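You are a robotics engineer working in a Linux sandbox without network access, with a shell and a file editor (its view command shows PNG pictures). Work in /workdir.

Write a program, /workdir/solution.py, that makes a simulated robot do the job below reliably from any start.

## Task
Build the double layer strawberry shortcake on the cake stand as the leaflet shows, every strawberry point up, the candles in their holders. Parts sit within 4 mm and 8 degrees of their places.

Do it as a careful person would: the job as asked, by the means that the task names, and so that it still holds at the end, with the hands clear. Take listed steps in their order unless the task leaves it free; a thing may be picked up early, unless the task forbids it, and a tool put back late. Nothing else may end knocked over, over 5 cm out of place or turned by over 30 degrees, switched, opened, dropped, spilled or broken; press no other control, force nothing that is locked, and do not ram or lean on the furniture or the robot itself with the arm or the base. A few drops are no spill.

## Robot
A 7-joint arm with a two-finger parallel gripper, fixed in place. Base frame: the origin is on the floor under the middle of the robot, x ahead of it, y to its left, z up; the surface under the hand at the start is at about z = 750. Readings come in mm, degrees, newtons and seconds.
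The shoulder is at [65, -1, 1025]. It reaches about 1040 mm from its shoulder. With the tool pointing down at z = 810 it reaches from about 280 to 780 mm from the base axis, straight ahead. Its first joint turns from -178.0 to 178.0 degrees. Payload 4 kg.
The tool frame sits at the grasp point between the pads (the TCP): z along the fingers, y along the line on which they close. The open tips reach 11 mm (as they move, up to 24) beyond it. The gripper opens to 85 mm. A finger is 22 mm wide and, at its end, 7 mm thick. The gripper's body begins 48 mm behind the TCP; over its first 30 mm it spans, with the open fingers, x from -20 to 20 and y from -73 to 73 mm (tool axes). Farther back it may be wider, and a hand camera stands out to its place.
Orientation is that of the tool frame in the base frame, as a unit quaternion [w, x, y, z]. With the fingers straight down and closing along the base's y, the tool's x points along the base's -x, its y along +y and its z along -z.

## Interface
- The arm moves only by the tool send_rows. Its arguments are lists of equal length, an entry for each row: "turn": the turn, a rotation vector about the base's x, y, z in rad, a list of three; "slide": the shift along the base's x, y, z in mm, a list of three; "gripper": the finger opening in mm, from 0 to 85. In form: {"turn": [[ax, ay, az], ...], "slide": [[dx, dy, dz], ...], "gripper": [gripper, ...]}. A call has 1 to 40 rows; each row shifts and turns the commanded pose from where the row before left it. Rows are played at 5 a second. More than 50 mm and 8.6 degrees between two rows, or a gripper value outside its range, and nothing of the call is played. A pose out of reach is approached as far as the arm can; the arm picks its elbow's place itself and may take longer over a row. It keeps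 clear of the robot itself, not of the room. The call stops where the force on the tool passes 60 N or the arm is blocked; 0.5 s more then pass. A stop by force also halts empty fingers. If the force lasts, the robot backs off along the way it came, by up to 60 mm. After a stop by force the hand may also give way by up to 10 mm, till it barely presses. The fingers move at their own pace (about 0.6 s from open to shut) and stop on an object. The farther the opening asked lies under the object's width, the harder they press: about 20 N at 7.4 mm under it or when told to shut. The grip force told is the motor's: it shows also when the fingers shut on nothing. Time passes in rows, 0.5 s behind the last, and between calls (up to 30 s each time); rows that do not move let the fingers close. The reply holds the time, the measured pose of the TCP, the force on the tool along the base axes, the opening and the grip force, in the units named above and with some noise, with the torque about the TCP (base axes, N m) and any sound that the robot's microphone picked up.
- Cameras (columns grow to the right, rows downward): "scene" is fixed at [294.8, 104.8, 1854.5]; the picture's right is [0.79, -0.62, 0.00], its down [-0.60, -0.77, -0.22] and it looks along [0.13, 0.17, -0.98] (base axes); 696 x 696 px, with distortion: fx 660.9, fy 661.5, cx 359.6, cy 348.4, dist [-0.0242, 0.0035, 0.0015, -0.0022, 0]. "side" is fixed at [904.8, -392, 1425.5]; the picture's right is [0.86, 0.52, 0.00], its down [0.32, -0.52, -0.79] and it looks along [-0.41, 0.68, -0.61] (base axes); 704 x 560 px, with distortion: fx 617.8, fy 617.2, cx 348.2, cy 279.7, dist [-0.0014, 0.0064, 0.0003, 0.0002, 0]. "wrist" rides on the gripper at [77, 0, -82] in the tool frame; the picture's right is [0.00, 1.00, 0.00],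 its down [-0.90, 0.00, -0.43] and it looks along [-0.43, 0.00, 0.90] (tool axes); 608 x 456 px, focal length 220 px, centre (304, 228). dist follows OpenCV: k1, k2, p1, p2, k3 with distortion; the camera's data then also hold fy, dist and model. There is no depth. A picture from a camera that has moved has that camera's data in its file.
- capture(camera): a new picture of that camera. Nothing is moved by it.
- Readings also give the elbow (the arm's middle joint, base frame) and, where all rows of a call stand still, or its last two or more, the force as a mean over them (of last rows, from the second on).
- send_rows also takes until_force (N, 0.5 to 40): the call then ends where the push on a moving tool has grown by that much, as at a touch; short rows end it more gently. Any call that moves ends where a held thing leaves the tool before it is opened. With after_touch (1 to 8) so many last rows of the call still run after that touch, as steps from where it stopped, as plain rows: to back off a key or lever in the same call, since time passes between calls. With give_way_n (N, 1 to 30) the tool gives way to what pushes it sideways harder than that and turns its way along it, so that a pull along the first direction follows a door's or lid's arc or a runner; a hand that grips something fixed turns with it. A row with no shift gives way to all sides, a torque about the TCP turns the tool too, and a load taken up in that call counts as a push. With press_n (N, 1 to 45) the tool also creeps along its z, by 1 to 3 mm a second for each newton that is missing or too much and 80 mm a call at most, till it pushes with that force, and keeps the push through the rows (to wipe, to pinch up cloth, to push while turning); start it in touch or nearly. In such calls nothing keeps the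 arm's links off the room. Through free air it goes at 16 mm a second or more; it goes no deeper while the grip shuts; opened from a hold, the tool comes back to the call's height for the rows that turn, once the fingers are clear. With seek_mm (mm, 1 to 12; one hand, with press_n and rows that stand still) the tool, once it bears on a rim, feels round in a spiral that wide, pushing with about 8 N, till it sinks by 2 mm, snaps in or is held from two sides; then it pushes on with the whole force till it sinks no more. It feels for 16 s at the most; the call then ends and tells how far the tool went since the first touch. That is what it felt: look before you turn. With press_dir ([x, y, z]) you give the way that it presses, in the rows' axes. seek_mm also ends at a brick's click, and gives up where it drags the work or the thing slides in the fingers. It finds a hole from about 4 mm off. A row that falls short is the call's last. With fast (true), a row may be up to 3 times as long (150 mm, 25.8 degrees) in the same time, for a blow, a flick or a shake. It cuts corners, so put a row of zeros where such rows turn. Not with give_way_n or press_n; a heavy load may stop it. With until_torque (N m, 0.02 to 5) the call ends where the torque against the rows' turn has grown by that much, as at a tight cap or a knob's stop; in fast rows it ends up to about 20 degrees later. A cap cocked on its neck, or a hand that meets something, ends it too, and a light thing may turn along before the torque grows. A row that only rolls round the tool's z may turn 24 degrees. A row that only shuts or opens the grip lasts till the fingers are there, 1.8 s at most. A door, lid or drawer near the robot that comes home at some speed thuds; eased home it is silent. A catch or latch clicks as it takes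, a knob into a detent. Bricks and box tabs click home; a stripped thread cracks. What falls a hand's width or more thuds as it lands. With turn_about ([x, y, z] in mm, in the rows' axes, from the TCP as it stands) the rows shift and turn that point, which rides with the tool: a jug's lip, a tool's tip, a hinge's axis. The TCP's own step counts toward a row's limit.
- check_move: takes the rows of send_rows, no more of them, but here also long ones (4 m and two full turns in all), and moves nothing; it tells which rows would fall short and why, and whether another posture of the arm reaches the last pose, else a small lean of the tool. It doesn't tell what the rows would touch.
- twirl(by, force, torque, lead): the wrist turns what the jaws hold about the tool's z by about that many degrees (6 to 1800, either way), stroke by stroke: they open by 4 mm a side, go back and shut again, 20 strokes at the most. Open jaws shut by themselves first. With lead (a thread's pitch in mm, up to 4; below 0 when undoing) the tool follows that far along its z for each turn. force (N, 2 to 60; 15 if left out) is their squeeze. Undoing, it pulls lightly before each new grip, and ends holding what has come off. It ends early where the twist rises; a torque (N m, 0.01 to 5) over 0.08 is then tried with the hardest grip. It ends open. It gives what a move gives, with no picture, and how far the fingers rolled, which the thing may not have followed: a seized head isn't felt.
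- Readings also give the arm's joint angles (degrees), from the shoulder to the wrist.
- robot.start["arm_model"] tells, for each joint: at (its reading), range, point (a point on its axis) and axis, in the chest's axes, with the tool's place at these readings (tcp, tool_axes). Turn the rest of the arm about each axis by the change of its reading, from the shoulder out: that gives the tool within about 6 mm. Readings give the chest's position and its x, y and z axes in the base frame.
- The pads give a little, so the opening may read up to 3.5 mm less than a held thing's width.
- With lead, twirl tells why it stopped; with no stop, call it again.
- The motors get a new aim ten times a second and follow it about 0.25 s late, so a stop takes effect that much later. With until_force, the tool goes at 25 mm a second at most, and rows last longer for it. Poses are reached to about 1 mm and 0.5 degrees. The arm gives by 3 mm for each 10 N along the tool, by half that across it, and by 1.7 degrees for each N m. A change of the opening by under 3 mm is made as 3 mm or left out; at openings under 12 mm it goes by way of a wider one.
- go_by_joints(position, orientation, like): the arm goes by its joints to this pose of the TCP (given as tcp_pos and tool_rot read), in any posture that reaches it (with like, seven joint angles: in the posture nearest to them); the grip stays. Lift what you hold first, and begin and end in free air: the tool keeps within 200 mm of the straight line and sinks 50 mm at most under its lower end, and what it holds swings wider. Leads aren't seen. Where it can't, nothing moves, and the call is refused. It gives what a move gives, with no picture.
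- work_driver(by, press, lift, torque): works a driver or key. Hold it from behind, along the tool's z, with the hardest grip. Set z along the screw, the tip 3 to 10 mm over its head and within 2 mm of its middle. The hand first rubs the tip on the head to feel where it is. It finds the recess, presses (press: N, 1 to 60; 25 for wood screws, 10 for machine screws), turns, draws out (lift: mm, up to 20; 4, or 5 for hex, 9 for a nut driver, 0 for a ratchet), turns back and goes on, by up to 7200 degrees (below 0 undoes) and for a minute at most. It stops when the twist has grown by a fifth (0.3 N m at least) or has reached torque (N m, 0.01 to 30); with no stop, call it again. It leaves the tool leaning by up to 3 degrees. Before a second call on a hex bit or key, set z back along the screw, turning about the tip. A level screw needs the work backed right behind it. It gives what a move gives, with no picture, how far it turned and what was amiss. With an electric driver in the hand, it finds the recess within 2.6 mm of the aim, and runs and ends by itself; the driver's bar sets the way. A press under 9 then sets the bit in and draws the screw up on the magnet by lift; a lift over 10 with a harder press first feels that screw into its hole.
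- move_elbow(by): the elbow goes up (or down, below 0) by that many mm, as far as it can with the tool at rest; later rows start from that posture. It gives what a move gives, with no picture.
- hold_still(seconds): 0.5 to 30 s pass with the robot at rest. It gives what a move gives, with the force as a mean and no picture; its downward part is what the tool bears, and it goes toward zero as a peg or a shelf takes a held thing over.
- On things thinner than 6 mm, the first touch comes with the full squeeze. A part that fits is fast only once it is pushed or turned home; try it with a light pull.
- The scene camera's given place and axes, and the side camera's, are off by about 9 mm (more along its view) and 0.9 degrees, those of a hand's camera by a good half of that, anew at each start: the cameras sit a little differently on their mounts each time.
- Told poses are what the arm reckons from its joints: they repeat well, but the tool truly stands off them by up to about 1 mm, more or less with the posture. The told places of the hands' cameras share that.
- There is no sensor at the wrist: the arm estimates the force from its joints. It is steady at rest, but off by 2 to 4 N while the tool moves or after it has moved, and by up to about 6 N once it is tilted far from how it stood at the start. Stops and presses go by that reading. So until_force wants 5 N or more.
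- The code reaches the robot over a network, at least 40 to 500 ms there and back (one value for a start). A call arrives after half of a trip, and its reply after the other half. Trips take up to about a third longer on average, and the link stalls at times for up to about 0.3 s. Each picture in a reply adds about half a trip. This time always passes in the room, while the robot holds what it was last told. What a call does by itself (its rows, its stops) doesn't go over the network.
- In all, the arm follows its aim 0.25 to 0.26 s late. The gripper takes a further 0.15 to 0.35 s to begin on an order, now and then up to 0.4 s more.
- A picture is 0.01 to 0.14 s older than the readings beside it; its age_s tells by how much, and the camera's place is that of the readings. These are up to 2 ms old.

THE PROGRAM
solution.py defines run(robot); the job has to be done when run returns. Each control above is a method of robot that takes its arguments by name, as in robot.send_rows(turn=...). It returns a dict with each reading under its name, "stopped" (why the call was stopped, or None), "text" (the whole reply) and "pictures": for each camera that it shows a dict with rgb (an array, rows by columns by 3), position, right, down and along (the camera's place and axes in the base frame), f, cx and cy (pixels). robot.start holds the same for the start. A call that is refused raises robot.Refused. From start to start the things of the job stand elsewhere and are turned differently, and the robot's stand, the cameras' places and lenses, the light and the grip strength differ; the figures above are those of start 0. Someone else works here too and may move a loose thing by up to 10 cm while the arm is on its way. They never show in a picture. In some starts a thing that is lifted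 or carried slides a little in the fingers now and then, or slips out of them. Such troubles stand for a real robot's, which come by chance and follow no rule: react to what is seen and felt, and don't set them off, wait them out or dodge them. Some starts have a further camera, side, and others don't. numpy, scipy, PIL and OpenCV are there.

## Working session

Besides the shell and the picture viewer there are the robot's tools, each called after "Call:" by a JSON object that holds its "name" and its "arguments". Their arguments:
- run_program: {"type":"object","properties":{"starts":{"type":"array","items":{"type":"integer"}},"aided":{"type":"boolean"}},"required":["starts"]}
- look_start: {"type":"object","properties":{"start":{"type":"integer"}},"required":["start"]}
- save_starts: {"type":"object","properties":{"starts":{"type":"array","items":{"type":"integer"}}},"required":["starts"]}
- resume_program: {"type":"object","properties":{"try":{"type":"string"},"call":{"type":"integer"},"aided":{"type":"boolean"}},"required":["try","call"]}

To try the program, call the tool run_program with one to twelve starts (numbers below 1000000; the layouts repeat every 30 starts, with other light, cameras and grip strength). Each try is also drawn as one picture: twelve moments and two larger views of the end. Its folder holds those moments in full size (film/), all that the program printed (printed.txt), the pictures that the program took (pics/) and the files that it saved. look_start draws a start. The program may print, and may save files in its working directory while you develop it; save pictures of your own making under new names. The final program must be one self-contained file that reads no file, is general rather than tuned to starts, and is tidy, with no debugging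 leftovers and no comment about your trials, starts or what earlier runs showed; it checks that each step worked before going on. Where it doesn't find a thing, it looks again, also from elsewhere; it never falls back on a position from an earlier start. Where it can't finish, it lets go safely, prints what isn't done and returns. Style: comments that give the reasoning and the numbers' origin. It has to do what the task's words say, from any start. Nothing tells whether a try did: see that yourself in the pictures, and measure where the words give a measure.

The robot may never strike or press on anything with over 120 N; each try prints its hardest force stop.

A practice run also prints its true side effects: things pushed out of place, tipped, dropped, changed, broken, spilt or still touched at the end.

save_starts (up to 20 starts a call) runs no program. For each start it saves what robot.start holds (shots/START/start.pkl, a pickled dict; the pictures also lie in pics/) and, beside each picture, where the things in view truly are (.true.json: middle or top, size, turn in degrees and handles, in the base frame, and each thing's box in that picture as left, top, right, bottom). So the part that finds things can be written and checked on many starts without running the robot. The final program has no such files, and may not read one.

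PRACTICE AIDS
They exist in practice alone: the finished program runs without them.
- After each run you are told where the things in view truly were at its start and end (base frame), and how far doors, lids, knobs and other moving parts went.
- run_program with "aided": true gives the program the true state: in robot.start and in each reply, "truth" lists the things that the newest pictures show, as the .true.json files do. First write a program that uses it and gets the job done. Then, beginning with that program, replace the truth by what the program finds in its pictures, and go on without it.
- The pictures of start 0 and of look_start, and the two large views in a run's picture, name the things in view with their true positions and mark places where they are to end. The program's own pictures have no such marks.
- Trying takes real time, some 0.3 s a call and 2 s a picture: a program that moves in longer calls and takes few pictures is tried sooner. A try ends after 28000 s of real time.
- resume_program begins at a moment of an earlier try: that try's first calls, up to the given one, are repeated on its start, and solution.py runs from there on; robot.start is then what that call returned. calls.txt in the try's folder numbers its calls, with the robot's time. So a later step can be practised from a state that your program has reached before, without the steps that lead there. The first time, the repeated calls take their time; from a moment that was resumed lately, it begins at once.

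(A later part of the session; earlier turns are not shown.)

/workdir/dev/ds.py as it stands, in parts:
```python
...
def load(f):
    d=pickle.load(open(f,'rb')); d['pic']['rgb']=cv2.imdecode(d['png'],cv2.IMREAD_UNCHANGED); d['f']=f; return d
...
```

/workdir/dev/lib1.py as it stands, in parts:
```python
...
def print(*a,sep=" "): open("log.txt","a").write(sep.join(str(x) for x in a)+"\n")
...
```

```bash
cd /workdir && cat > dev/score.py <<'E'
import pickle,glob,sys,numpy as np,re
def flat(a,r): return r*np.array([np.cos(np.radians(a)),np.sin(np.radians(a))])
def state(fs):
    "latest truth of each place"
    out={}
    for f in fs:
        T=pickle.load(open(f,'rb')).get('truth') or []
        st=[t for t in T if 'stand' in t['name']]
        if st: out['stand']=st[0]
        if 'stand' not in out: continue
        c=np.array(out['stand']['centre'][:2]); h=out['stand']['yaw']
        for t in T:
            p=np.array(t['centre'][:2]); z=t['centre'][2]
            if 'sponge' in t['name']: out[t['name'][:3]]=(p-c,t['yaw']-h,t['tilt'],z)
            if 'straw' in t['name']:
                for key,z0,n,r in (('L',840,8,76),('U',911,6,72)):
                    d=[p-c-flat(h+360/n*k,r) for k in range(n)]; k=int(np.argmin(np.linalg.norm(d,axis=1)))
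                    if abs(z-z0)<5 and np.linalg.norm(d[k])<20: out[key+str(k)]=(d[k],t['tilt'],z)
    return out
for r in sys.argv[1:]:
    fs=sorted(glob.glob(r+'/[0-9]*.pkl')); cut=[k for k,f in enumerate(fs) if 'pinch_holder' in f]
    a=state(fs[:cut[0]+1]) if cut else {}; b=state(fs); log=open(r+'/log.txt').read()
    f=lambda s,k,n:' '.join((f'{np.linalg.norm(s[k+str(j)][0]):.1f}'+(f'/{s[k+str(j)][1]}' if s[k+str(j)][1] else '')) if k+str(j) in s else '-' for j in range(n))
    print(r[5:],'bot',b['bot'][:2],'top',b['top'][:3],'str',re.findall(r'strength (\S+)',log),'nudges',log.count('> nudge'),'raise',log.count('RAISE'),'stop',log.count('STOP'))
    print('    before',f(a,'L',8),'| after',f(b,'L',8),'| upper',f(b,'U',6))
E
python dev/score.py runs/054_*; sed -n '/place_bottom/,$p' runs/054_start11/log.txt | cut -c1-170 | head -20
```

```text
054_start1 bot (array([1., 1.]), 0.0) top (array([0., 0.]), -1.0, 0) str ['28.4'] nudges 15 raise 1 stop 5
    before 0.8 1.4 0.8 1.4 2.1 1.0 1.9 2.2 | after 2.8 2.0 0.4 1.4 3.0 3.2 4.6 4.5 | upper - 0.8 1.5 2.2 1.7 0.8
054_start10 bot (array([0., 1.]), 1.0) top (array([0., 0.]), 0.0, 0) str ['18.3'] nudges 2 raise 0 stop 0
    before 3.8 2.0 1.8 1.0 2.1 1.0 0.8 2.2 | after 2.8 2.2 1.8 1.0 2.1 1.0 0.8 2.2 | upper - 0.7/1 1.5 2.1 1.6 1.7
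054_start11 bot (array([-184.,  219.]), 10.0) top (array([ 220., -184.]), 10.0, 0) str ['33.5'] nudges 0 raise 1 stop 0
    before - - - - - - - - | after - - - - - - - - | upper - - - - - -
054_start13 bot (array([1., 1.]), 0.0) top (array([-2.,  1.]), 1.0, 0) str ['33.6'] nudges 5 raise 1 stop 1
    before 2.8 0.0 1.3 1.0 1.3 1.4 2.1 2.8/2 | after 2.8 0.0 1.3 1.0 1.3 1.0 1.8 2.8 | upper - 2.9 2.2 1.1 0.6 2.1
054_start17 bot (array([0., 0.]), 0.0) top (array([ 0., -1.]), -1.0, 0) str ['32.6'] nudges 13 raise 0 stop 0
    before 2.8 1.0 2.9 2.2 2.1 1.0 0.8 2.0 | after 2.8 1.0 2.9 2.2 2.1 1.0 0.8 2.0 | upper - 2.7 2.6 1.3 0.8 2.0
054_start18 bot (array([1., 1.]), 0.0) top (array([0., 0.]), 0.0, 0) str ['17.4'] nudges 4 raise 2 stop 0
    before 1.8 0.0 1.5 1.0 2.8 2.0 1.9 2.2 | after 1.8 0.0 1.5 1.0 2.8 2.0 1.9 2.8 | upper - 1.7 1.6 2.7 1.5 0.7
054_start2 bot (array([0., 0.]), 0.0) top (array([ 0., -1.]), 0.0, 0) str ['24.5'] nudges 5 raise 1 stop 0
    before 1.8 1.0 1.0 1.0 0.7 1.0 1.0 1.0 | after 1.8 0.3 1.0 1.0 1.7 1.2 1.0 1.0 | upper - 1.9 2.0 1.3 0.3 1.2
054_start3 bot (array([0., 0.]), 0.0) top (array([-1.,  0.]), 0.0, 0) str ['18.9'] nudges 4 raise 1 stop 3
    before 1.0 0.0 2.1 0.0 0.8 1.4 0.8 2.2 | after 1.0 0.0 2.1 0.0 0.8 1.4 0.8 2.2 | upper - 1.6 1.6 2.1 1.5 1.5
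054_start4 bot (array([1., 0.]), 0.0) top (array([-1.,  1.]), 1.0, 0) str ['25.6'] nudges 19 raise 1 stop 1
    before 1.5 2.8 1.5 2.2 2.8 2.2 2.8 1.0 | after 0.4 1.4 1.5 2.2 3.2 6.1 6.0 2.0 | upper - 3.5 2.7 1.9 1.5 0.7
054_start5 bot (array([-1.,  1.]), 0.0) top (array([-2., -1.]), -1.0, 0) str ['17.3'] nudges 17 raise 1 stop 1
    before 2.1 3.2 0.8 2.0 2.1 1.4 1.5 2.0 | after 3.2 2.0 3.0 2.2 1.8 1.0 3.7 4.5 | upper - 3.1 0.8 1.1 2.5 3.4
054_start7 bot (array([0., 1.]), 0.0) top (array([ 0., -1.]), 2.0, 0) str ['30.3'] nudges 20 raise 0 stop 0
    before 2.8 1.4 0.4 2.2 1.5 2.2 0.4 3.6 | after 2.8 1.4 0.4 2.2 1.3 1.4 0.8 3.6 | upper - 1.5 2.7 3.6 2.4 3.0
054_start8 bot (array([1., 0.]), 0.0) top (array([0., 0.]), 1.0, 0) str ['32.1'] nudges 9 raise 1 stop 1
    before 0.8 0.0 1.3 1.0 0.8 1.4 1.9 1.4 | after 0.8 0.0 1.3 1.4 0.8 2.2 2.5 1.4 | upper - 0.7 0.8 1.1 1.4 0.8
> place_bottom c22 t64
#11 c24 t69 draw_bottom [408.3, 517.7, 903.8] w40.0/0.1 F [-1.9, 0.2, 1.1]
    fit draw_bottom BOTTOM [364.7 585.3 828. ] moved [-0.1  0.7  0. ] yaw 9.8 tilt 0.0 share 0.23 | vs truth [ 1.7  1.3 -0.5] tilt 0 yaw -35.0
#12 c26 t75 find_layer [332.4, 531.8, 939.6] w85.1/0.0 F [-1.3, 0.9, 1.1]
    fit find_layer BOTTOM [364.8 585.1 828. ] moved [0.2 0.1 0. ] yaw 10.0 tilt 0.0 share 0.52 | vs truth [ 1.8  1.1 -0.5] tilt 0 yaw -35.0
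#13 c28 t80 draw_bottom [407.8, 518.0, 903.6] w39.6/0.3 F [-1.7, 0.3, 1.4]
    fit draw_bottom BOTTOM [364.9 585.1 828. ] moved [ 0.2 -0.   0. ] yaw 9.8 tilt 0.0 share 0.24 | vs truth [ 1.9  1.1 -0.5] tilt 0 yaw -35.0
#14 c30 t86 find_layer [332.2, 534.0, 939.4] w85.1/0.1 F [0.1, 1.0, 0.2]
    fit find_layer BOTTOM [364.9 585.  828. ] moved [ 0.2 -0.   0. ] yaw 10.0 tilt 0.0 share 0.52 | vs truth [ 1.9  1.  -0.5] tilt 0 yaw -35.0
#15 c32 t92 draw_bottom [407.3, 516.5, 904.1] w39.6/0.0 F [-1.9, 0.6, 1.4]
    fit draw_bottom BOTTOM [365.  585.1 828. ] moved [0.1 0.  0. ] yaw 9.7 tilt 0.0 share 0.22 | vs truth [ 2.   1.1 -0.5] tilt 0 yaw -35.0
#16 c34 t97 find_layer [332.7, 533.1, 939.7] w85.1/0.0 F [1.2, 0.3, 1.0]
    fit find_layer BOTTOM [364.6 584.9 828. ] moved [ 0.2 -0.   0. ] yaw 10.0 tilt 0.0 share 0.54 | vs truth [ 1.6  0.9 -0.5] tilt 0 yaw -35.0
#17 c36 t103 draw_bottom [406.9, 517.7, 903.8] w40.5/0.1 F [-1.0, 0.7, 1.1]
    fit draw_bottom BOTTOM [364.9 585.  828. ] moved [0.3 0.1 0. ] yaw 9.7 tilt 0.0 share 0.23 | vs truth [ 1.9  1.  -0.5] tilt 0 yaw -35.0
#18 c38 t108 find_layer [332.4, 532.6, 939.3] w85.1/0.1 F [-1.5, 0.1, 0.6]
    fit find_layer BOTTOM [364.6 584.9 828. ] moved [0.2 0.  0. ] yaw 10.0 tilt 0.0 share 0.54 | vs truth [ 1.6  0.9 -0.5] tilt 0 yaw -35.0
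  RAISE place_bottom Trouble('the bottom layer could not be drawn onto the stand')
```

```bash
cd /workdir && for s in 4 7 17; do echo == $s; grep "nudge\|fit find_layer\|fit find_stand\|> place_top\|mount" runs/054_start$s/log.txt | grep -v "= nudge" | sed 's/moved \[[^]]*\]//; s/tilt 0.0//; s/    fit find_layer//' | cut -c1-130; done
```

```text
== 4
 TOP [767.8 181.2 825.9]  yaw -35.0  share 0.78 | vs truth [ 0.8  0.2 -2.1] tilt 0 yaw -35.0
    fit find_stand STAND [548.4 365.1 759.9]  yaw 0.0  share 0.94 | vs truth [ 1.4  0.1 -2.1] tilt 0
 BOTTOM [364.9 585.4 825.9]  yaw 10.1  share 0.64 | vs truth [ 1.9  1.4 -2.6] tilt 0 yaw -35.0
  mount [ 4.5 -4.7 -4.3 -0.8 -0.1  0. ] board 759.9 strength 25.6 14 [[453.534387046646, 199.01627588182973, 768.9226441349157], [
 BOTTOM [542.3 362.3 822.4]  yaw 5.2  share 0.51 | vs truth [ 1.3  0.3 -2.1] tilt 0 yaw -40.0
> nudge c37 t116 [23.9 76.4  0. ] [ 3.9 -0.2  0. ]
> nudge c42 t129 [-75.2  27.4   0. ] [2.2 3.  0. ]
 BOTTOM [549.5 364.9 822.4]  yaw 0.0  share 0.51 | vs truth [ 1.5  0.9 -2.1] tilt 0 yaw -45.0
> nudge c49 t149 [ 73.9 -30.6   0. ] [-1.1  0.3  0. ]
 BOTTOM [549.1 364.5 822.4]  yaw -0.0  share 0.48 | vs truth [ 1.1  0.5 -2.1] tilt 0 yaw -45.0
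> place_top c226 t456
 TOP [767.9 181.6 825.9]  yaw -34.9  share 0.79 | vs truth [ 0.9  0.6 -2.1] tilt 0 yaw -35.0
 TOP [528.5 334.1 893. ]  yaw -31.5  share 0.48 | vs truth [1.5 0.1 0. ] tilt 0 yaw -31.0
> nudge c245 t505 [14.1 23.   0. ] [21.  -4.9  0. ]
> nudge c250 t522 [-26.8   3.    0. ] [-1.2 35.9  0. ]
 TOP [546.6 364.2 893. ]  yaw -53.5  share 0.58 | vs truth [ 1.6  0.2 -2. ] tilt 0 yaw -54.0
> nudge c258 t546 [21.7 16.   0. ] [-17.2   8.3   0. ]
> nudge c263 t561 [  4.9 -26.5   0. ] [18.9 -7.4  0. ]
 TOP [547.8 365.5 893. ]  yaw -40.1  share 0.60 | vs truth [ 1.8 -0.5 -2. ] tilt 0 yaw -40.0
> nudge c270 t578 [17.4 20.7  0. ] [  4.3 -11.4   0. ]
> nudge c275 t592 [-26.3   5.9   0. ] [-3.8 11.   0. ]
 TOP [548.4 364.8 893. ]  yaw -49.4  share 0.60 | vs truth [ 1.4 -0.2 -2. ] tilt 0 yaw -49.0
> nudge c282 t606 [20.5 17.6  0. ] [-9.6  3.5  0. ]
> nudge c287 t620 [  6.  -26.3   0. ] [ 9.6 -3.2  0. ]
 TOP [548.9 364.3 893. ]  yaw -41.5  share 0.60 | vs truth [ 1.9  0.3 -2. ] tilt 0 yaw -42.0
> nudge c294 t634 [-26.5   5.4   0. ] [5.3 6.7 0. ]
> nudge c299 t649 [  7.8 -25.9   0. ] [-5.8 -5.9  0. ]
 TOP [549.2 365.4 893. ]  yaw -49.1  share 0.60 | vs truth [ 1.2  0.4 -2. ] tilt 0 yaw -49.0
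> nudge c306 t665 [20.4 17.7  0. ] [-2.2  9.1  0. ]
> nudge c311 t678 [-25.8   7.9   0. ] [ 1.4 -9.3  0. ]
 TOP [548.6 366.7 893. ]  yaw -42.5  share 0.58 | vs truth [ 1.6 -0.3 -2. ] tilt 0 yaw -43.0
> nudge c318 t693 [18.2 19.9  0. ] [ 5.4 -2.   0. ]
> nudge c323 t706 [  7.5 -25.9   0. ] [-5.7  0.5  0. ]
 TOP [550.8 364.7 893. ]  yaw -47.2  share 0.57 | vs truth [ 1.8 -0.3 -2. ] tilt 0 yaw -47.0
> nudge c330 t721 [19.8 18.4  0. ] [-2.2  4.4  0. ]
> nudge c335 t733 [-26.    7.5   0. ] [-0.3 -4.   0. ]
 TOP [548.7 366.4 893. ]  yaw -43.7  share 0.60 | vs truth [ 1.7 -0.6 -2. ] tilt 0 yaw -44.0
== 7
 TOP [788.1 162.3 827.8]  yaw -35.3  share 0.81 | vs truth [ 0.1 -0.7 -0.2] tilt 0 yaw -35.0
    fit find_stand STAND [569.5 346.6 761.8]  yaw 0.0  share 0.92 | vs truth [-0.5 -0.4 -0.2] tilt 0
 BOTTOM [386.6 566.8 827.8]  yaw 9.9  share 0.66 | vs truth [-0.4 -0.2 -0.7] tilt 0 yaw -35.0
  mount [ 0.8 -1.4 -0.4 -0.  -0.4 -0.3] board 761.8 strength 30.3 14 [[473.70384099851685, 181.43940917929493, 770.7873313467255],
 BOTTOM [566.2 344.6 824.3]  yaw 1.7  share 0.42 | vs truth [-0.8 -0.4 -0.2] tilt 0 yaw -43.0
> nudge c37 t118 [-74.8  28.4   0. ] [3.2 1.9 0. ]
 BOTTOM [568.5 345.7 824.3]  yaw 0.9  share 0.44 | vs truth [ 0.5 -0.3 -0.2] tilt 0 yaw -44.0
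> nudge c44 t138 [-31.8  73.4   0. ] [1.1 1.  0. ]
 BOTTOM [569.1 347.  824.3]  yaw -0.4  share 0.46 | vs truth [-0.9 -1.  -0.2] tilt 0 yaw -45.0
> place_top c209 t424
 TOP [788.2 162.3 827.8]  yaw -35.2  share 0.80 | vs truth [ 0.2 -0.7 -0.2] tilt 0 yaw -35.0
 TOP [567.6 344.9 894.9]  yaw -46.6  share 0.80 | vs truth [-0.4 -1.1 -0.1] tilt 0 yaw -47.0
> nudge c230 t483 [19.6 18.6  0. ] [-1.6  1.6  0. ]
> nudge c235 t494 [  6.5 -26.2   0. ] [3.5 0.1 0. ]
 TOP [569.7 346.4 894.9]  yaw -43.8  share 0.82 | vs truth [-0.3 -0.6 -0.1] tilt 0 yaw -44.0
> nudge c242 t510 [-26.2   6.4   0. ] [2.2 2.5 0. ]
> nudge c247 t524 [  7.2 -26.    0. ] [-2.4 -2.3  0. ]
 TOP [569.5 345.4 894.9]  yaw -46.8  share 0.81 | vs truth [-0.5 -0.6 -0.1] tilt 0 yaw -47.0
> nudge c254 t539 [19.7 18.5  0. ] [-3.2  1.6  0. ]
> nudge c259 t552 [  6.6 -26.2   0. ] [ 3.2 -0.4  0. ]
 TOP [570.  346.6 894.9]  yaw -43.9  share 0.80 | vs truth [-0.  -0.4 -0.1] tilt 0 yaw -44.0
> nudge c266 t566 [-26.2   6.5   0. ] [1.8 2.1 0. ]
> nudge c271 t579 [  7.2 -26.    0. ] [-2.3 -2.2  0. ]
 TOP [568.9 345.8 894.9]  yaw -47.0  share 0.82 | vs truth [-0.1 -0.2 -0.1] tilt 0 yaw -47.0
> nudge c278 t595 [19.7 18.4  0. ] [-3.5  1.5  0. ]
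> nudge c283 t607 [  6.5 -26.2   0. ] [ 4.  -0.7  0. ]
 TOP [569.9 346.2 894.9]  yaw -44.0  share 0.82 | vs truth [-0.1 -0.8 -0.1] tilt 0 yaw -44.0
> nudge c290 t622 [-26.2   6.5   0. ] [1.6 2.1 0. ]
> nudge c295 t635 [  7.2 -26.    0. ] [-2.1 -1.7  0. ]
 TOP [568.7 345.2 894.9]  yaw -46.9  share 0.81 | vs truth [-0.3 -0.8 -0.1] tilt 0 yaw -47.0
> nudge c302 t649 [19.7 18.4  0. ] [-3.1  1.8  0. ]
> nudge c307 t661 [  6.5 -26.2   0. ] [ 3.9 -0.4  0. ]
 TOP [570.5 345.8 894.9]  yaw -43.5  share 0.81 | vs truth [-0.5 -0.2 -0.1] tilt 0 yaw -44.0
> nudge c314 t676 [-26.3   6.3   0. ] [2.1 3.1 0. ]
> nudge c319 t690 [  7.3 -26.    0. ] [-3.1 -2.3  0. ]
 TOP [568.5 345.7 894.9]  yaw -47.1  share 0.81 | vs truth [-0.5 -0.3 -0.1] tilt 0 yaw -47.0
> nudge c326 t706 [19.8 18.4  0. ] [-3.5  1.6  0. ]
> nudge c331 t718 [  6.4 -26.2   0. ] [ 4.4 -0.8  0. ]
 TOP [570.1 346.3 894.9]  yaw -43.0  share 0.80 | vs truth [ 0.1 -0.7 -0.1] tilt 0 yaw -43.0
== 17
 TOP [765.8 181.3 828.8]  yaw -34.9  share 0.80 | vs truth [-1.2  0.3  0.8] tilt 0 yaw -35.0
    fit find_stand STAND [546.8 364.8 762.8]  yaw 0.0  share 0.93 | vs truth [-0.2 -0.2  0.8] tilt 0
 BOTTOM [362.8 584.  828.8]  yaw 10.1  share 0.64 | vs truth [-0.2  0.   0.3] tilt 0 yaw -35.0
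  mount [-1.9 -6.4 -4.3  0.1  0.2  0.1] board 762.8 strength 32.6 14 [[451.3501248760262, 199.22646007546703, 771.7549736286877], 
 BOTTOM [543.2 363.5 825.3]  yaw 3.1  share 0.46 | vs truth [0.2 0.5 0.8] tilt 0 yaw -42.0
> nudge c37 t114 [-34.6  72.1   0. ] [3.9 1.4 0. ]
 BOTTOM [546.2 365.  825.3]  yaw -0.0  share 0.47 | vs truth [-0.8  0.   0.8] tilt 0 yaw -45.0
> place_top c244 t448
 TOP [766.  181.2 828.8]  yaw -34.9  share 0.80 | vs truth [-1.   0.2  0.8] tilt 0 yaw -35.0
 TOP [546.1 364.4 895.9]  yaw -46.0  share 0.78 | vs truth [-0.9  0.4  0.9] tilt 0 yaw -46.0
> nudge c265 t504 [19.4 18.8  0. ] [-1.8  0.8  0. ]
> nudge c270 t515 [  6.7 -26.1   0. ] [ 2.5 -0.4  0. ]
 TOP [547.  364.5 895.9]  yaw -44.3  share 0.77 | vs truth [-1.  -0.5  0.9] tilt 0 yaw -44.0
> nudge c277 t528 [-26.2   6.7   0. ] [1.  1.3 0. ]
> nudge c282 t541 [  7.2 -26.    0. ] [-1.2 -1.   0. ]
 TOP [546.5 364.5 895.9]  yaw -46.1  share 0.77 | vs truth [-0.5  0.5  0.9] tilt 0 yaw -46.0
> nudge c289 t556 [19.5 18.7  0. ] [-2.3  0.9  0. ]
> nudge c294 t567 [  6.7 -26.1   0. ] [ 2.6 -0.5  0. ]
 TOP [547.1 364.5 895.9]  yaw -43.9  share 0.76 | vs truth [-0.9  0.5  0.9] tilt 0 yaw -44.0
> nudge c301 t580 [-26.2   6.5   0. ] [1.6 2.  0. ]
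> nudge c306 t593 [  7.3 -26.    0. ] [-1.9 -1.7  0. ]
 TOP [546.1 364.  895.9]  yaw -46.3  share 0.78 | vs truth [-0.9 -0.   0.9] tilt 0 yaw -46.0
> nudge c313 t608 [19.5 18.7  0. ] [-2.4  1.2  0. ]
> nudge c318 t619 [  6.7 -26.2   0. ] [ 3.1 -0.4  0. ]
 TOP [547.9 364.3 895.9]  yaw -44.0  share 0.76 | vs truth [-1.1  0.3  0.9] tilt 0 yaw -44.0
> nudge c325 t633 [-26.2   6.5   0. ] [0.8 1.7 0. ]
> nudge c330 t646 [  7.2 -26.    0. ] [-1.9 -1.1  0. ]
 TOP [546.5 364.1 895.9]  yaw -46.0  share 0.77 | vs truth [-0.5  0.1  0.9] tilt 0 yaw -46.0
```

```bash
cd /workdir && for r in runs/054_*; do echo "== ${r:9} $(grep -o 'board [0-9.]* strength [0-9.]*' $r/log.txt) $(grep 'fit find_stand' $r/log.txt | grep -o 'truth.*\]')"; sed -n '/> pinch_holder/,/> nudge\|> fill/p' $r/log.txt | grep "grip pinch\|STOP\|RAISE\|fit find_layer" | sed 's/moved \[[^]]*\]//; s/tilt 0.0//; s/    fit find_layer//; s/  grip pinch_holder//; s/ Fz.*//' | cut -c1-130 | tr '\n' ';'; echo; done; grep -h "RAISE\|STOP" runs/054_*/log.txt | cut -c1-150
```

```text
== start1 board 762.1 strength 28.4 truth [-0.2  0.4  0.1]
 11.8 -> 14.4/9.0; -1 -> 13.7/4.8; -1 -> 13.2/4.5; 26.0 -> 26.4/0.1; -1 -> 26.4/0.1; 11.5 -> 14.4/10.2; -1 -> 13.2/6.7; -1 -> 12.7/5.3;  STOP carry_top stopped in row 13: the held thing left the tool; the command [731.3, 138.0, 1007.1] 11.3 0.0; TOP [762.2 181.6 828.1]  yaw -37.2  share 0.80 | vs truth [-0.8  0.6  0.1] tilt 0 yaw -37.0; 11.6 -> 14.4/10.2; -1 -> 13.2/5.9; -1 -> 13.2/5.7;  STOP carry_top stopped in row 10: the held thing left the tool; the command [730.7, 138.9, 985.2] 11.5 0.1; TOP [759.5 183.  828.1]  yaw -28.2  share 0.81 | vs truth [-0.5 -0.   0.1] tilt 0 yaw -28.0; 11.4 -> 14.4/10.6; -1 -> 13.2/7.0; -1 -> 12.7/6.0;  STOP carry_top stopped in row 28: the held thing left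 the tool; the command [521.2, 306.8, 1016.6] 11.3 0.1; TOP [542.8 317.4 895.2]  yaw -48.7  share 0.68 | vs truth [-1.2 -0.6  2.2] tilt 0 yaw -49.0;
== start10 board 763.0 strength 18.3 truth [0.  0.6 1. ]
 10.4 -> 14.1/14.6; -1 -> 12.5/10.6; -1 -> 12.2/6.6; TOP [555.  353.5 896.1]  yaw -44.5  share 0.55 | vs truth [-0.   0.5  1.1] tilt 0 yaw -45.0;
== start11 board 762.0 strength 33.5 truth [ 2.3  1.  -0. ]

== start13 board 761.2 strength 33.6 truth [-0.5  0.1 -0.8]
 11.8 -> 14.4/13.5; -1 -> 12.9/7.3; -1 -> 12.9/6.5;  STOP carry_top stopped in row 26: the held thing left the tool; the command [536.1, 297.1, 1013.3] 12.9 5.8; TOP [544.2 363.9 894.3]  yaw -44.8  share 0.68 | vs truth [-0.8 -0.1 -0.7] tilt 0 yaw -45.0;
== start17 board 762.8 strength 32.6 truth [-0.2 -0.2  0.8]
 11.8 -> 14.0/14.2; -1 -> 12.4/6.1; -1 -> 12.4/6.5; TOP [546.1 364.4 895.9]  yaw -46.0  share 0.78 | vs truth [-0.9  0.4  0.9] tilt 0 yaw -46.0;
== start18 board 762.1 strength 17.4 truth [0.4 0.4 0.1]
 10.4 -> 12.8/10.8; -1 -> 12.5/7.9; -1 -> 12.5/8.5; TOP [546.4 364.7 895.2]  yaw -44.7  share 0.52 | vs truth [-0.6  0.7  0.2] tilt 0 yaw -45.0;
== start2 board 761.7 strength 24.5 truth [ 0.3 -0.8 -0.3]
 11.2 -> 14.4/17.4; -1 -> 12.7/6.9; -1 -> 12.7/7.0; TOP [531.9 378.  894.8]  yaw -45.7  share 0.80 | vs truth [-0.1 -1.  -0.2] tilt 0 yaw -46.0;
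== start3 board 762.0 strength 18.9 truth [-0.3 -0.2 -0. ]
 10.4 -> 14.5/16.0; -1 -> 12.4/9.2; -1 -> 12.4/8.6; TOP [545.3 364.3 895.1]  yaw -44.5  share 0.49 | vs truth [-0.7 -0.7  0.1] tilt 0 yaw -45.0;
== start4 board 759.9 strength 25.6 truth [ 1.4  0.1 -2.1]
 11.4 -> 14.4/13.6; -1 -> 13.0/9.4; -1 -> 12.2/16.0;  STOP carry_top stopped in row 31: the held thing left the tool; the command [513.6, 316.6, 1011.4] 11.9 4.4; TOP [528.5 334.1 893. ]  yaw -31.5  share 0.48 | vs truth [1.5 0.1 0. ] tilt 0 yaw -31.0;
== start5 board 762.2 strength 17.3 truth [-1.3 -1.3  0.2]
 10.4 -> 14.7/10.4; -1 -> 13.2/6.6; -1 -> 12.9/6.4;  STOP carry_top stopped in row 26: the held thing left the tool; the command [529.5, 307.9, 1016.2] 10.5 0.0; TOP [568.7 315.6 895.3]  yaw -39.4  share 0.76 | vs truth [-0.3 -1.4  0.3] tilt 0 yaw -39.0;
== start7 board 761.8 strength 30.3 truth [-0.5 -0.4 -0.2]
 11.8 -> 14.4/15.5; -1 -> 12.9/5.3; -1 -> 12.9/5.3; TOP [567.6 344.9 894.9]  yaw -46.6  share 0.80 | vs truth [-0.4 -1.1 -0.1] tilt 0 yaw -47.0;
== start8 board 761.3 strength 32.1 truth [ 0.1 -0.9 -0.7]
 11.8 -> 14.9/13.9; -1 -> 12.7/7.6; -1 -> 12.7/6.7;  STOP carry_top stopped in row 8: the held thing left the tool; the commande [502.9, 343.2, 980.3] 12.7 6.3; TOP [530.9 372.9 894.4]  yaw -48.0  share 0.81 | vs truth [-0.1 -1.1 -0.6] tilt 0 yaw -48.0;
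  STOP carry_top stopped in row 13: the held thing left the tool; the command [731.3, 138.0, 1007.1] 11.3 0.0
  STOP carry_top stopped in row 10: the held thing left the tool; the command [730.7, 138.9, 985.2] 11.5 0.1
  STOP carry_top stopped in row 28: the held thing left the tool; the command [521.2, 306.8, 1016.6] 11.3 0.1
  RAISE place_berry Dropped('the berry is no longer where it was')
  STOP insert_candle stopped in row 8: the force on the tool changed by as much a [562.7, 383.4, 961.7] 7.7 35.5
  STOP feel_candle stopped in row 18: the force on the tool changed by as much  [360.2, 584.9, 846.4] 7.7 35.1
  RAISE place_bottom Trouble('the bottom layer could not be drawn onto the stand')
  RAISE place_berry Dropped('the berry is no longer where it was')
  STOP carry_top stopped in row 26: the held thing left the tool; the command [536.1, 297.1, 1013.3] 12.9 5.8
  RAISE place_berry Dropped('the berry is not in the fingers')
  RAISE place_berry Dropped('the berry is not in the fingers')
  RAISE place_berry Dropped('there was no berry between the fingers')
  STOP take_berry stopped in row 1: the held thing left the tool; the commande [596.6, 313.2, 925.8] 28.3 0.8
  RAISE place_berry Dropped('what was held slipped out of the fingers')
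  STOP insert_candle stopped in row 7: the force on the tool changed by as much a [565.9, 383.4, 963.7] 7.6 25.7
  STOP feel_candle stopped in row 18: the force on the tool changed by as much  [363.3, 585.1, 846.0] 7.6 25.9
  RAISE place_berry Dropped('the berry is no longer where it was')
  STOP carry_top stopped in row 31: the held thing left the tool; the command [513.6, 316.6, 1011.4] 11.9 4.4
  STOP carry_top stopped in row 26: the held thing left the tool; the command [529.5, 307.9, 1016.2] 10.5 0.0
  RAISE place_berry Dropped('the berry is no longer where it was')
  RAISE place_berry Dropped('the berry is no longer where it was')
  STOP carry_top stopped in row 8: the held thing left the tool; the commande [502.9, 343.2, 980.3] 12.7 6.3
```

```bash
cd /workdir && cat > dev/nud.py <<'E'
import glob,re,numpy as np,sys
num=r'-?\d+\.?\d*'
for name in ('BOTTOM','TOP'):
    rows=[]
    for r in sorted(glob.glob(sys.argv[1])):
        prev=None; P=[]
        for l in open(r+'/log.txt'):
            if 'fit find_layer' in l:
                if name not in l: prev=None; P=[]; continue
                v=list(map(float,re.findall(num,l))); cur=np.array([v[0],v[1],v[6]])
                if prev is not None and P:
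                    P=np.array(P); d=cur-prev; per=45 if name=='BOTTOM' else 120; d[2]=(d[2]+per/2)%per-per/2
                    m=(P[:,0]*P[:,4]-P[:,1]*P[:,3]).sum(); rows.append((m,np.radians(d[2]),*P[:,3:5].sum(0),*d[:2],len(P)))
                prev=cur; P=[]
            elif l.startswith('> nudge'): P.append(list(map(float,re.findall(num,l)))[2:])
    A=np.array(rows); k=(A[:,0]@A[:,1])/(A[:,0]@A[:,0]); print(name,len(A),'radius',k**-.5,'resid deg',np.degrees(np.std(A[:,1]-k*A[:,0])),'shift resid',np.std(A[:,4:6]-A[:,2:4],axis=0))
    if name=='BOTTOM':
        for a in A: print('  n',a[6],'pred turn %.1f got %.1f'%(np.degrees(a[0]/6400),np.degrees(a[1])),'shift',a[2:4].round(1),a[4:6].round(1))
E
python dev/nud.py 'runs/054_*'
```

```text
BOTTOM 21 radius 83.11509743286489 resid deg 0.37330050416564003 shift resid [0.81176161 0.69510762]
  n 2.0 pred turn -7.8 got -7.2 shift [7.3 2.5] [8.9 3.9]
  n 1.0 pred turn -0.6 got -0.5 shift [-1.5 -1.4] [-0.9 -1.4]
  n 1.0 pred turn -5.0 got -4.5 shift [6.5 2.7] [6.6 3.2]
  n 1.0 pred turn -4.4 got -4.7 shift [7.2 2.1] [7.9 3.3]
  n 1.0 pred turn 0.6 got 0.9 shift [-0.6 -1.1] [-1.4 -1.9]
  n 1.0 pred turn -0.5 got 0.1 shift [0.8 0.5] [-0.5 -0.2]
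  n 1.0 pred turn -0.7 got -1.0 shift [1.3 0.8] [1.4 1.6]
  n 1.0 pred turn -3.0 got -3.1 shift [3.9 1.4] [3.  1.5]
  n 2.0 pred turn -6.6 got -6.1 shift [6.1 2.8] [7.1 4.3]
  n 1.0 pred turn -0.5 got -0.5 shift [-1.1 -1.3] [-0.3 -0.8]
  n 2.0 pred turn -4.8 got -4.4 shift [4.5 1.3] [4.9 2.2]
  n 1.0 pred turn -0.5 got -0.2 shift [-0.4 -0.9] [-0.1 -0.6]
  n 2.0 pred turn -4.4 got -4.1 shift [4.6 2.1] [4.4 2.8]
  n 2.0 pred turn -5.3 got -5.2 shift [6.1 2.8] [7.2 2.6]
  n 1.0 pred turn -0.1 got 0.0 shift [-1.1  0.3] [-0.4 -0.4]
  n 2.0 pred turn -8.5 got -7.5 shift [7.3 2.8] [9.  3.9]
  n 1.0 pred turn -0.9 got -0.9 shift [-1.8 -1.1] [-1.3 -1.3]
  n 1.0 pred turn -2.1 got -0.8 shift [3.2 1.9] [2.3 1.1]
  n 1.0 pred turn -1.0 got -1.3 shift [1.1 1. ] [0.6 1.3]
  n 2.0 pred turn -5.4 got -5.2 shift [6.7 1.5] [7.7 2.2]
  n 1.0 pred turn -0.3 got -0.2 shift [-1.  -0.8] [-0.2 -0.4]
TOP 45 radius 60.43839750617054 resid deg 0.7721958252002065 shift resid [1.17930718 0.75957753]
```

```bash
cd /workdir && cat dev/t33.py dev/t34.py; for r in runs/032_* runs/033_* runs/034_*; do echo "== $r"; cat $r/printed.txt $r/log.txt 2>/dev/null | cut -c1-190 | head -22; done
```

```text
def run(robot):
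    H=Hand(robot); T=robot.start['truth']; S=np.array(find(T,'stand')['centre']); board=762.; kit=find(T,'stand')['yaw']
    R=pointing(azim(S),5); p=at(S,1000)-R@CAM-flat(azim(S),60)
    q=Rotation.from_matrix(R).as_quat(); H.state=robot.go_by_joints(position=p.tolist(),orientation=[q[3],*q[:3]],like=[azim(S),20,0,90,0,70,0])
    H.grip(0,4); print('shut',H.wf); t=find(T,'top'); U=np.array(t['centre'])
    def free(X,g): H.grip(X,1); a=H.state['width']; H.grip(g,1); return a,H.state['width']
    az=t['yaw']+90; R=pointing(az,12); H.opening=26.
    p=at(U+flat(az,27+1.5),board+68+11*np.sin(np.radians(12)))-R[:,2]*24
    H.travel(p+20*UP,R,900); dent=0; base=None
    for k in range(14):
        g=round(11.8-dent,1); o=[]
        for i in range(4):
            a,w=free(26,g); o.append(f'{a}>{g}>{w}')
            if abs(w-g)<.15 and i: break
            g=w
        H.grip(26,1); H.move(p,R,speed=50); H.move(p,R); t0=H.state['time']; H.grip(g,1)
        o+=['|',f"{H.state['time']-t0:.1f}:"+H.wf+H.stop]; F=[]
        for i in range(6):
            H.wait(.5); o.append(H.wf); F.append(H.state['grip_force'])
        print(*o); w,F=H.state['width'],np.mean(F[-2:])
        if base is None: base=min(max(w+F/3.6,14.4),14.9)
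        if base-(w+F/3.6)>.7: dent=base-(w+F/3.6)
        H.grip(26,1); H.move(p+20*UP,R)
def run(robot):
    H=Hand(robot); T=robot.start['truth']; S=np.array(find(T,'stand')['centre']); board=762.; kit=find(T,'stand')['yaw']
    R=pointing(azim(S),5); p=at(S,1000)-R@CAM-flat(azim(S),60)
    q=Rotation.from_matrix(R).as_quat(); H.state=robot.go_by_joints(position=p.tolist(),orientation=[q[3],*q[:3]],like=[azim(S),20,0,90,0,70,0])
    H.grip(0,4); print('shut',H.wf); t=find(T,'top'); U=np.array(t['centre'])
    def rows(gs): H.opening=gs[-1]; H.state=robot.send_rows(turn=[[0,0,0]]*len(gs),slide=[[0,0,0]]*len(gs),gripper=gs); H.stop='!' if H.state['stopped'] else ''
    for g in (11.8,):
        H.grip(26,1); H.grip(g,1); o=[H.wf]
        for d in np.arange(.4,3.7,.4): H.grip(g+d,1); o.append(f'{g+d:.1f}>{H.wf}')
        print(*o)
    for g,d in ((11.8,1.2),(11.8,1.6),(11.8,2.),(25.8,1.2),(25.8,1.6),(25.8,-.8),(25.8,-1.2),(25.8,-1.6)):
        H.grip(g+14,1); H.grip(g,1); a=H.wf; t0=H.state['time']; H.grip(g+d,1); print(g,d,a,H.wf,round(H.state['time']-t0,1))
    az=t['yaw']+90; R=pointing(az,12); H.opening=26.
    p=at(U+flat(az,27+1.5),board+68+11*np.sin(np.radians(12)))-R[:,2]*24
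    H.travel(p+20*UP,R,900); H.move(p,R,speed=50); H.move(p,R); dent=0; base=None
    for k in range(20):
        g=round(11.8-dent,1); H.grip(26,1); H.wait(5); t0=H.state['time']; rows([g,g+1.2])
        o=[g,f"{H.state['time']-t0:.1f}:"+H.wf+H.stop]; F=[]
        for i in range(6):
            H.wait(.5); o.append(H.wf); F.append(H.state['grip_force'])
        print(*o); w,F=H.state['width'],np.mean(F[-2:])
        if base is None: base=min(max(w+F/3.6,14.4),14.9)
        if base-(w+F/3.6)>.7: dent=base-(w+F/3.6)
    H.grip(26,1)
== runs/032_start11
shut 0.0/33.4
14.1 11.9 1.5:14.1/15.3 2.8:12.8/6.1 4.2:12.8/5.4 5.5:12.8/5.7 6.9:12.8/5.7
14.1 11.9 1.2:14.3/17.5 2.5:12.8/4.0 3.9:12.8/4.5 5.2:12.8/4.6 6.6:12.8/4.6
14.1 11.9 1.4:14.1/17.1 2.7:12.8/7.6 4.0:12.3/6.3 5.4:12.3/6.2 6.8:12.3/24.3
14.1 11.9 1.4:12.8/4.6 2.7:12.3/2.6 4.1:12.3/2.2 5.5:12.3/2.3 6.8:12.3/2.0
15.6 10.4 1.5:12.3/12.1 2.8:11.2/7.3 4.1:11.2/5.5 5.5:10.8/5.7 6.8:10.8/5.8
16.1 9.9 1.4:12.1/17.1 2.8:10.8/6.5 4.2:10.8/7.5 5.5:10.8/6.9 6.9:10.8/7.4
15.7 10.3 1.6:12.1/12.0 3.0:11.2/7.7 4.4:10.8/7.1 5.8:10.8/6.3 7.1:10.8/6.3
16.2 9.8 1.7:12.1/17.7 3.1:10.3/2.4 4.4:9.2/42.0 5.8:10.8/2.3 7.1:10.8/1.1
17.8 8.2 1.6:9.9/17.1 3.0:8.8/3.2 4.4:9.2/5.5 5.8:9.2/5.4 7.1:9.2/6.2
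17.7 8.3 1.2:10.3/18.7 2.5:8.8/12.2 3.9:18.5/0.0 5.2:9.2/4.3 6.6:8.8/3.5
18.9 7.1 1.6:8.4/21.5 3.0:7.7/15.9 4.3:7.3/15.4 5.7:7.3/14.7 7.0:7.3/14.5
17.7 8.3 1.5:9.2/4.3 2.8:8.8/3.1 4.1:8.8/2.6 5.5:8.8/2.6 6.8:8.8/2.6
19.0 7.0 1.6:7.9/24.1 3.0:6.8/19.0 4.3:6.8/18.4 5.7:6.4/17.2 7.0:6.4/16.9
17.7 8.3 1.5:8.4/0.1 2.8:8.4/0.0 4.2:8.4/0.2 5.5:8.4/0.0 6.9:8.4/0.1
== runs/032_start4
shut 0.0/28.0
14.1 11.9 1.7:14.0/13.6 2.9:13.0/8.8 4.2:13.0/6.2 5.4:13.0/6.1 6.6:13.0/5.9
14.1 11.9 1.3:14.4/14.5 2.6:13.0/5.4 3.8:13.0/5.5 5.1:13.0/5.5 6.3:13.0/5.4
14.1 11.9 1.4:14.4/14.2 2.6:13.0/5.5 3.9:13.0/5.3 5.1:13.0/5.0 6.3:13.0/5.2
14.1 11.9 1.3:14.4/13.5 2.6:13.0/5.1 3.8:13.0/5.4 5.0:13.0/5.0 6.3:13.0/4.6
14.1 11.9 1.6:14.4/14.3 2.9:13.3/5.7 4.1:13.0/5.4 5.3:13.0/4.7 6.6:13.0/5.2
14.1 11.9 1.4:14.4/13.9 2.6:13.0/5.7 3.8:13.0/5.6 5.0:13.0/5.5 6.2:13.0/5.2
14.1 11.9 1.3:14.4/14.3 2.6:13.0/6.2 3.8:13.0/5.8 5.0:13.0/6.0 6.2:13.0/5.3
14.4 11.6 1.4:14.4/14.8 2.6:13.0/8.8 3.8:12.2/7.5 5.1:12.2/7.8 6.3:13.0/3.7
14.7 11.3 1.6:13.7/13.8 2.8:12.2/8.7 4.1:12.2/6.0 5.4:12.2/6.1 6.6:12.2/6.5
14.8 11.2 1.4:14.0/15.5 2.6:12.2/7.3 3.8:12.2/6.5 5.0:11.9/6.9 6.3:11.9/6.6
15.3 10.7 1.1:14.0/16.5 2.3:12.2/10.4 3.5:11.9/9.2 4.8:11.5/6.4 6.1:11.9/7.0
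15.6 10.4 1.4:13.0/15.3 2.6:11.5/8.8 3.8:11.5/8.2 5.0:11.5/8.0 6.2:11.5/8.2
15.0 11.0 1.3:13.3/14.2 2.5:11.9/7.7 3.8:11.9/7.0 5.0:11.9/7.4 6.2:11.5/6.9
15.6 10.4 1.4:13.3/16.2 2.6:11.9/8.0 3.9:11.5/7.6 5.1:11.5/7.2 6.3:11.5/7.2
== runs/032_start7
shut 0.0/30.7
14.1 11.9 1.3:14.4/15.6 2.6:12.9/8.1 3.8:12.9/3.9 5.0:13.2/4.6 6.2:13.2/4.7
14.1 11.9 1.3:14.1/14.4 2.5:12.9/7.1 3.7:12.9/6.5 5.0:12.9/5.6 6.2:12.9/5.9
14.1 11.9 1.3:14.1/14.5 2.6:12.9/8.1 3.8:12.9/4.1 5.0:13.2/4.9 6.3:13.2/4.8
14.1 11.9 1.5:14.1/15.2 2.8:12.9/8.1 4.0:12.9/4.3 5.2:13.2/4.5 6.4:13.2/4.8
14.1 11.9 1.3:14.4/16.4 2.5:12.9/7.9 3.7:12.9/6.4 5.0:12.9/6.6 6.2:12.9/6.7
14.1 11.9 1.4:14.4/15.4 2.6:12.9/8.0 3.8:12.9/4.3 5.0:13.2/4.4 6.4:13.2/4.6
14.1 11.9 1.3:14.4/15.8 2.5:12.9/7.4 3.8:12.9/6.4 5.0:12.9/6.2 6.2:12.9/6.4
14.4 11.6 1.4:14.1/14.9 2.6:12.9/9.3 3.8:12.3/6.1 5.0:12.3/7.2 6.2:12.3/6.8
14.7 11.3 1.3:14.1/15.1 2.5:12.3/9.9 3.8:12.3/3.4 5.0:12.9/4.5 6.2:12.9/4.6
14.1 11.9 1.3:14.1/11.9 2.6:12.9/7.6 3.8:12.3/18.9 5.0:21.6/0.0 6.3:12.9/2.7
15.6 10.4 1.3:12.3/10.4 2.5:11.7/6.6 3.7:11.1/5.6 4.9:11.1/4.8 6.2:11.1/4.8
16.8 9.2 1.4:12.3/16.9 2.6:10.8/12.1 3.8:10.8/7.1 5.0:10.8/6.6 6.2:10.8/7.1
15.9 10.1 1.1:12.3/11.4 2.3:11.1/7.0 3.5:10.8/6.1 4.7:10.8/5.9 5.9:10.8/5.8
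16.5 9.5 1.3:12.3/16.6 2.5:10.8/21.0 3.8:10.8/6.6 5.0:10.8/6.7 6.2:10.8/6.9
== runs/033_start11
shut 0.0/33.4
26.0>11.8>12.1 26.0>12.1>12.1 | 1.3:14.3/17.5 12.8/3.3 13.2/3.9 13.2/4.8 13.2/4.6 13.2/3.8 13.2/4.5
26.0>11.8>12.1 26.0>12.1>12.1 | 1.4:14.1/16.7 12.8/4.1 13.2/4.6 13.2/5.1 13.2/4.0 13.2/5.0 13.2/4.5
26.0>11.8>12.1 26.0>12.1>12.1 | 1.4:14.1/16.2 12.8/3.8 13.2/4.4 13.2/4.4 13.2/4.6 13.2/5.0 13.2/4.7
26.0>11.8>12.1 26.0>12.1>12.1 | 1.7:14.1/16.6 12.8/7.4 12.8/4.2 12.8/4.6 12.8/4.6 12.8/4.7 12.8/5.1
26.0>11.8>12.1 26.0>12.1>12.1 | 1.3:14.3/17.5 12.8/7.5 12.8/5.8 13.2/3.8 12.3/2.9 12.3/2.1 12.3/2.4
26.4>10.3>10.3 26.4>10.3>10.3 | 1.4:12.3/15.7 10.8/5.4 11.2/6.2 11.2/6.5 11.2/6.5 11.2/6.3 11.2/6.2
26.0>10.3>9.9 26.0>9.9>9.9 | 1.4:12.3/16.4 10.8/10.3 10.8/7.7 10.8/7.7 10.8/7.4 10.8/7.8 10.8/7.2
25.5>10.3>10.8 25.5>10.8>10.8 | 1.5:12.3/10.7 11.7/6.5 11.2/5.5 11.2/4.5 11.2/4.4 11.2/5.0 11.2/4.7
26.0>9.9>9.9 26.0>9.9>9.9 | 1.6:12.1/15.9 10.8/6.6 10.8/6.4 10.8/6.5 10.8/6.8 10.8/6.8 10.8/7.0
25.5>10.1>9.7 26.4>9.7>9.2 26.0>9.2>8.4 26.4>8.4>8.4 | 1.7:11.2/21.1 9.7/15.0 9.2/12.9 9.2/5.2 9.7/6.1 9.7/5.9 9.7/6.1
26.4>8.8>8.8 26.0>8.8>9.7 25.5>9.7>9.7 | 1.8:11.2/8.2 10.3/5.2 10.3/3.1 9.9/2.8 9.9/3.0 9.9/3.6 9.9/2.8
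26.0>8.2>7.9 26.0>7.9>8.4 26.4>8.4>8.8 26.0>8.8>9.7 | 1.5:11.2/6.1 10.3/4.5 10.3/3.2 10.3/2.9 9.9/2.6 9.9/3.1 9.9/3.4
26.0>8.2>8.4 26.4>8.4>8.8 25.5>8.8>9.7 25.5>9.7>9.2 | 1.5:10.8/17.5 9.2/11.7 9.2/10.2 9.2/10.5 9.2/10.3 9.2/9.6 9.2/10.3
26.0>9.4>9.9 26.0>9.9>9.9 | 1.4:10.3/17.6 15.2/2.6 10.8/0.0 10.8/8.2 8.8/41.9 10.3/1.0 10.8/1.6
== runs/033_start7
shut 0.0/30.7
26.1>11.8>12.0 26.1>12.0>12.0 | 1.3:14.4/15.0 12.9/7.2 12.9/6.1 12.9/5.7 12.9/6.8 12.9/6.7 12.9/6.3
25.5>11.8>11.7 25.5>11.7>11.7 | 1.3:14.1/15.1 12.9/5.6 12.9/5.4 12.9/5.2 12.9/5.3 12.9/5.5 12.9/5.1
25.5>11.8>11.7 25.5>11.7>11.7 | 1.4:14.4/16.3 12.9/5.3 12.9/5.3 12.9/5.2 12.9/5.7 12.9/5.4 12.9/5.7
25.5>11.8>11.7 25.5>11.7>11.7 | 1.3:14.4/15.6 12.9/5.9 12.9/5.5 12.9/6.1 12.9/6.7 12.9/5.8 12.9/5.8
25.5>11.8>11.7 25.5>11.7>11.7 | 1.3:14.1/14.7 12.9/5.6 12.9/6.0 12.9/5.8 12.9/6.0 12.9/6.0 12.9/6.6
25.5>11.8>11.7 25.5>11.7>11.7 | 1.4:14.1/14.8 12.9/5.9 12.9/5.1 12.9/5.7 12.9/5.7 12.9/5.7 12.9/5.6
25.5>11.8>11.7 25.5>11.7>11.7 | 2.1:13.2/11.6 12.9/5.5 12.9/5.6 12.9/6.5 12.9/5.8 12.9/5.2 12.9/5.6
25.5>11.8>11.7 25.5>11.7>11.7 | 1.3:14.1/15.4 12.9/5.9 12.9/5.3 12.9/5.6 12.9/5.6 12.9/6.0 12.9/6.1
25.5>11.8>11.7 25.5>11.7>11.7 | 1.3:14.4/16.1 12.9/10.1 12.9/6.1 12.9/5.8 12.9/5.7 12.9/5.5 12.9/6.4
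25.5>11.8>11.7 25.5>11.7>11.7 | 1.3:14.1/15.7 12.9/9.0 12.9/3.8 12.9/4.6 12.9/4.6 12.9/5.5 12.9/4.5
26.1>11.8>12.0 26.1>12.0>12.0 | 1.3:14.7/14.0 13.2/7.8 12.9/6.2 12.9/5.9 12.9/6.3 12.9/6.0 12.9/6.2
25.5>11.8>11.7 25.5>11.7>11.7 | 1.3:14.1/15.4 12.9/6.5 12.9/6.0 12.9/5.4 12.9/5.6 12.9/5.7 12.9/5.4
25.5>11.8>11.7 25.5>11.7>11.7 | 1.3:14.4/16.5 12.9/8.6 12.9/6.7 12.9/7.2 12.9/6.7 12.9/6.8 12.9/6.9
26.4>11.8>11.7 26.4>11.7>11.7 | 1.3:14.4/15.9 12.9/5.4 12.9/5.7 12.9/6.1 12.9/5.4 12.9/5.7 12.9/5.4
== runs/034_start11
shut 0.0/33.4
12.1/0.1 12.2>12.1/0.2 12.6>12.1/0.0 13.0>12.1/0.0 13.4>12.1/0.1 13.8>12.1/0.1 14.2>14.7/0.0 14.6>14.7/0.0 15.0>14.7/0.0 15.4>14.7/0.2
11.8 1.2 12.1/0.1 12.1/0.1 1.0
11.8 1.6 12.1/0.1 12.1/0.2 1.0
11.8 2.0 12.1/0.0 14.7/0.0 1.6
25.8 1.2 26.0/0.1 26.0/0.0 1.1
25.8 1.6 26.0/0.0 26.0/0.0 1.1
25.8 -0.8 26.0/0.0 26.0/0.1 1.0
25.8 -1.2 26.0/0.1 26.0/0.1 1.0
25.8 -1.6 26.0/0.0 26.0/0.1 1.1
11.8 2.1:13.6/3.6 13.6/3.3 13.6/2.5 13.6/2.3 13.6/2.9 13.6/2.8 13.6/2.5
11.8 1.6:14.1/10.0 11.7/41.1 13.2/2.4 13.2/2.5 13.2/2.9 13.2/2.4 13.2/1.6
11.8 1.9:12.3/8.0 11.7/5.0 11.7/4.3 11.7/4.2 11.7/4.3 11.7/4.5 11.7/3.8
10.3 1.7:12.3/8.8 11.7/5.4 11.7/4.3 11.7/4.4 11.7/4.7 11.7/4.7 11.7/3.8
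10.3 2.1:12.1/6.2 12.3/2.0 12.1/1.2 12.1/1.4 12.1/1.6 12.1/2.1 12.1/1.8
10.0 2.2:12.3/4.3 11.7/2.7 11.7/2.0 11.7/2.1 11.7/2.6 11.7/2.0 11.7/2.4
9.7 2.2:11.2/17.8 11.2/2.8 11.2/2.3 11.2/2.7 11.2/2.7 11.2/2.5 11.2/1.8
9.2 2.2:9.9/41.5 10.8/3.4 10.8/2.8 10.3/1.7 10.3/2.5 10.3/2.5 10.3/2.5
8.4 1.8:9.9/14.4 10.3/6.3 9.9/4.3 9.7/3.1 9.7/3.3 9.7/2.7 9.7/3.3
7.9 2.4:9.7/5.7 18.7/0.0 9.9/1.7 9.9/2.0 9.9/1.7 9.9/2.5 9.9/2.2
8.0 1.7:9.7/7.2 9.2/5.0 8.8/3.6 8.8/3.4 8.8/3.1 8.8/3.7 8.8/4.2
7.3 1.8:8.4/18.2 7.7/14.9 7.7/14.8 7.7/13.9 7.7/14.0 7.7/14.2 7.7/14.1
```

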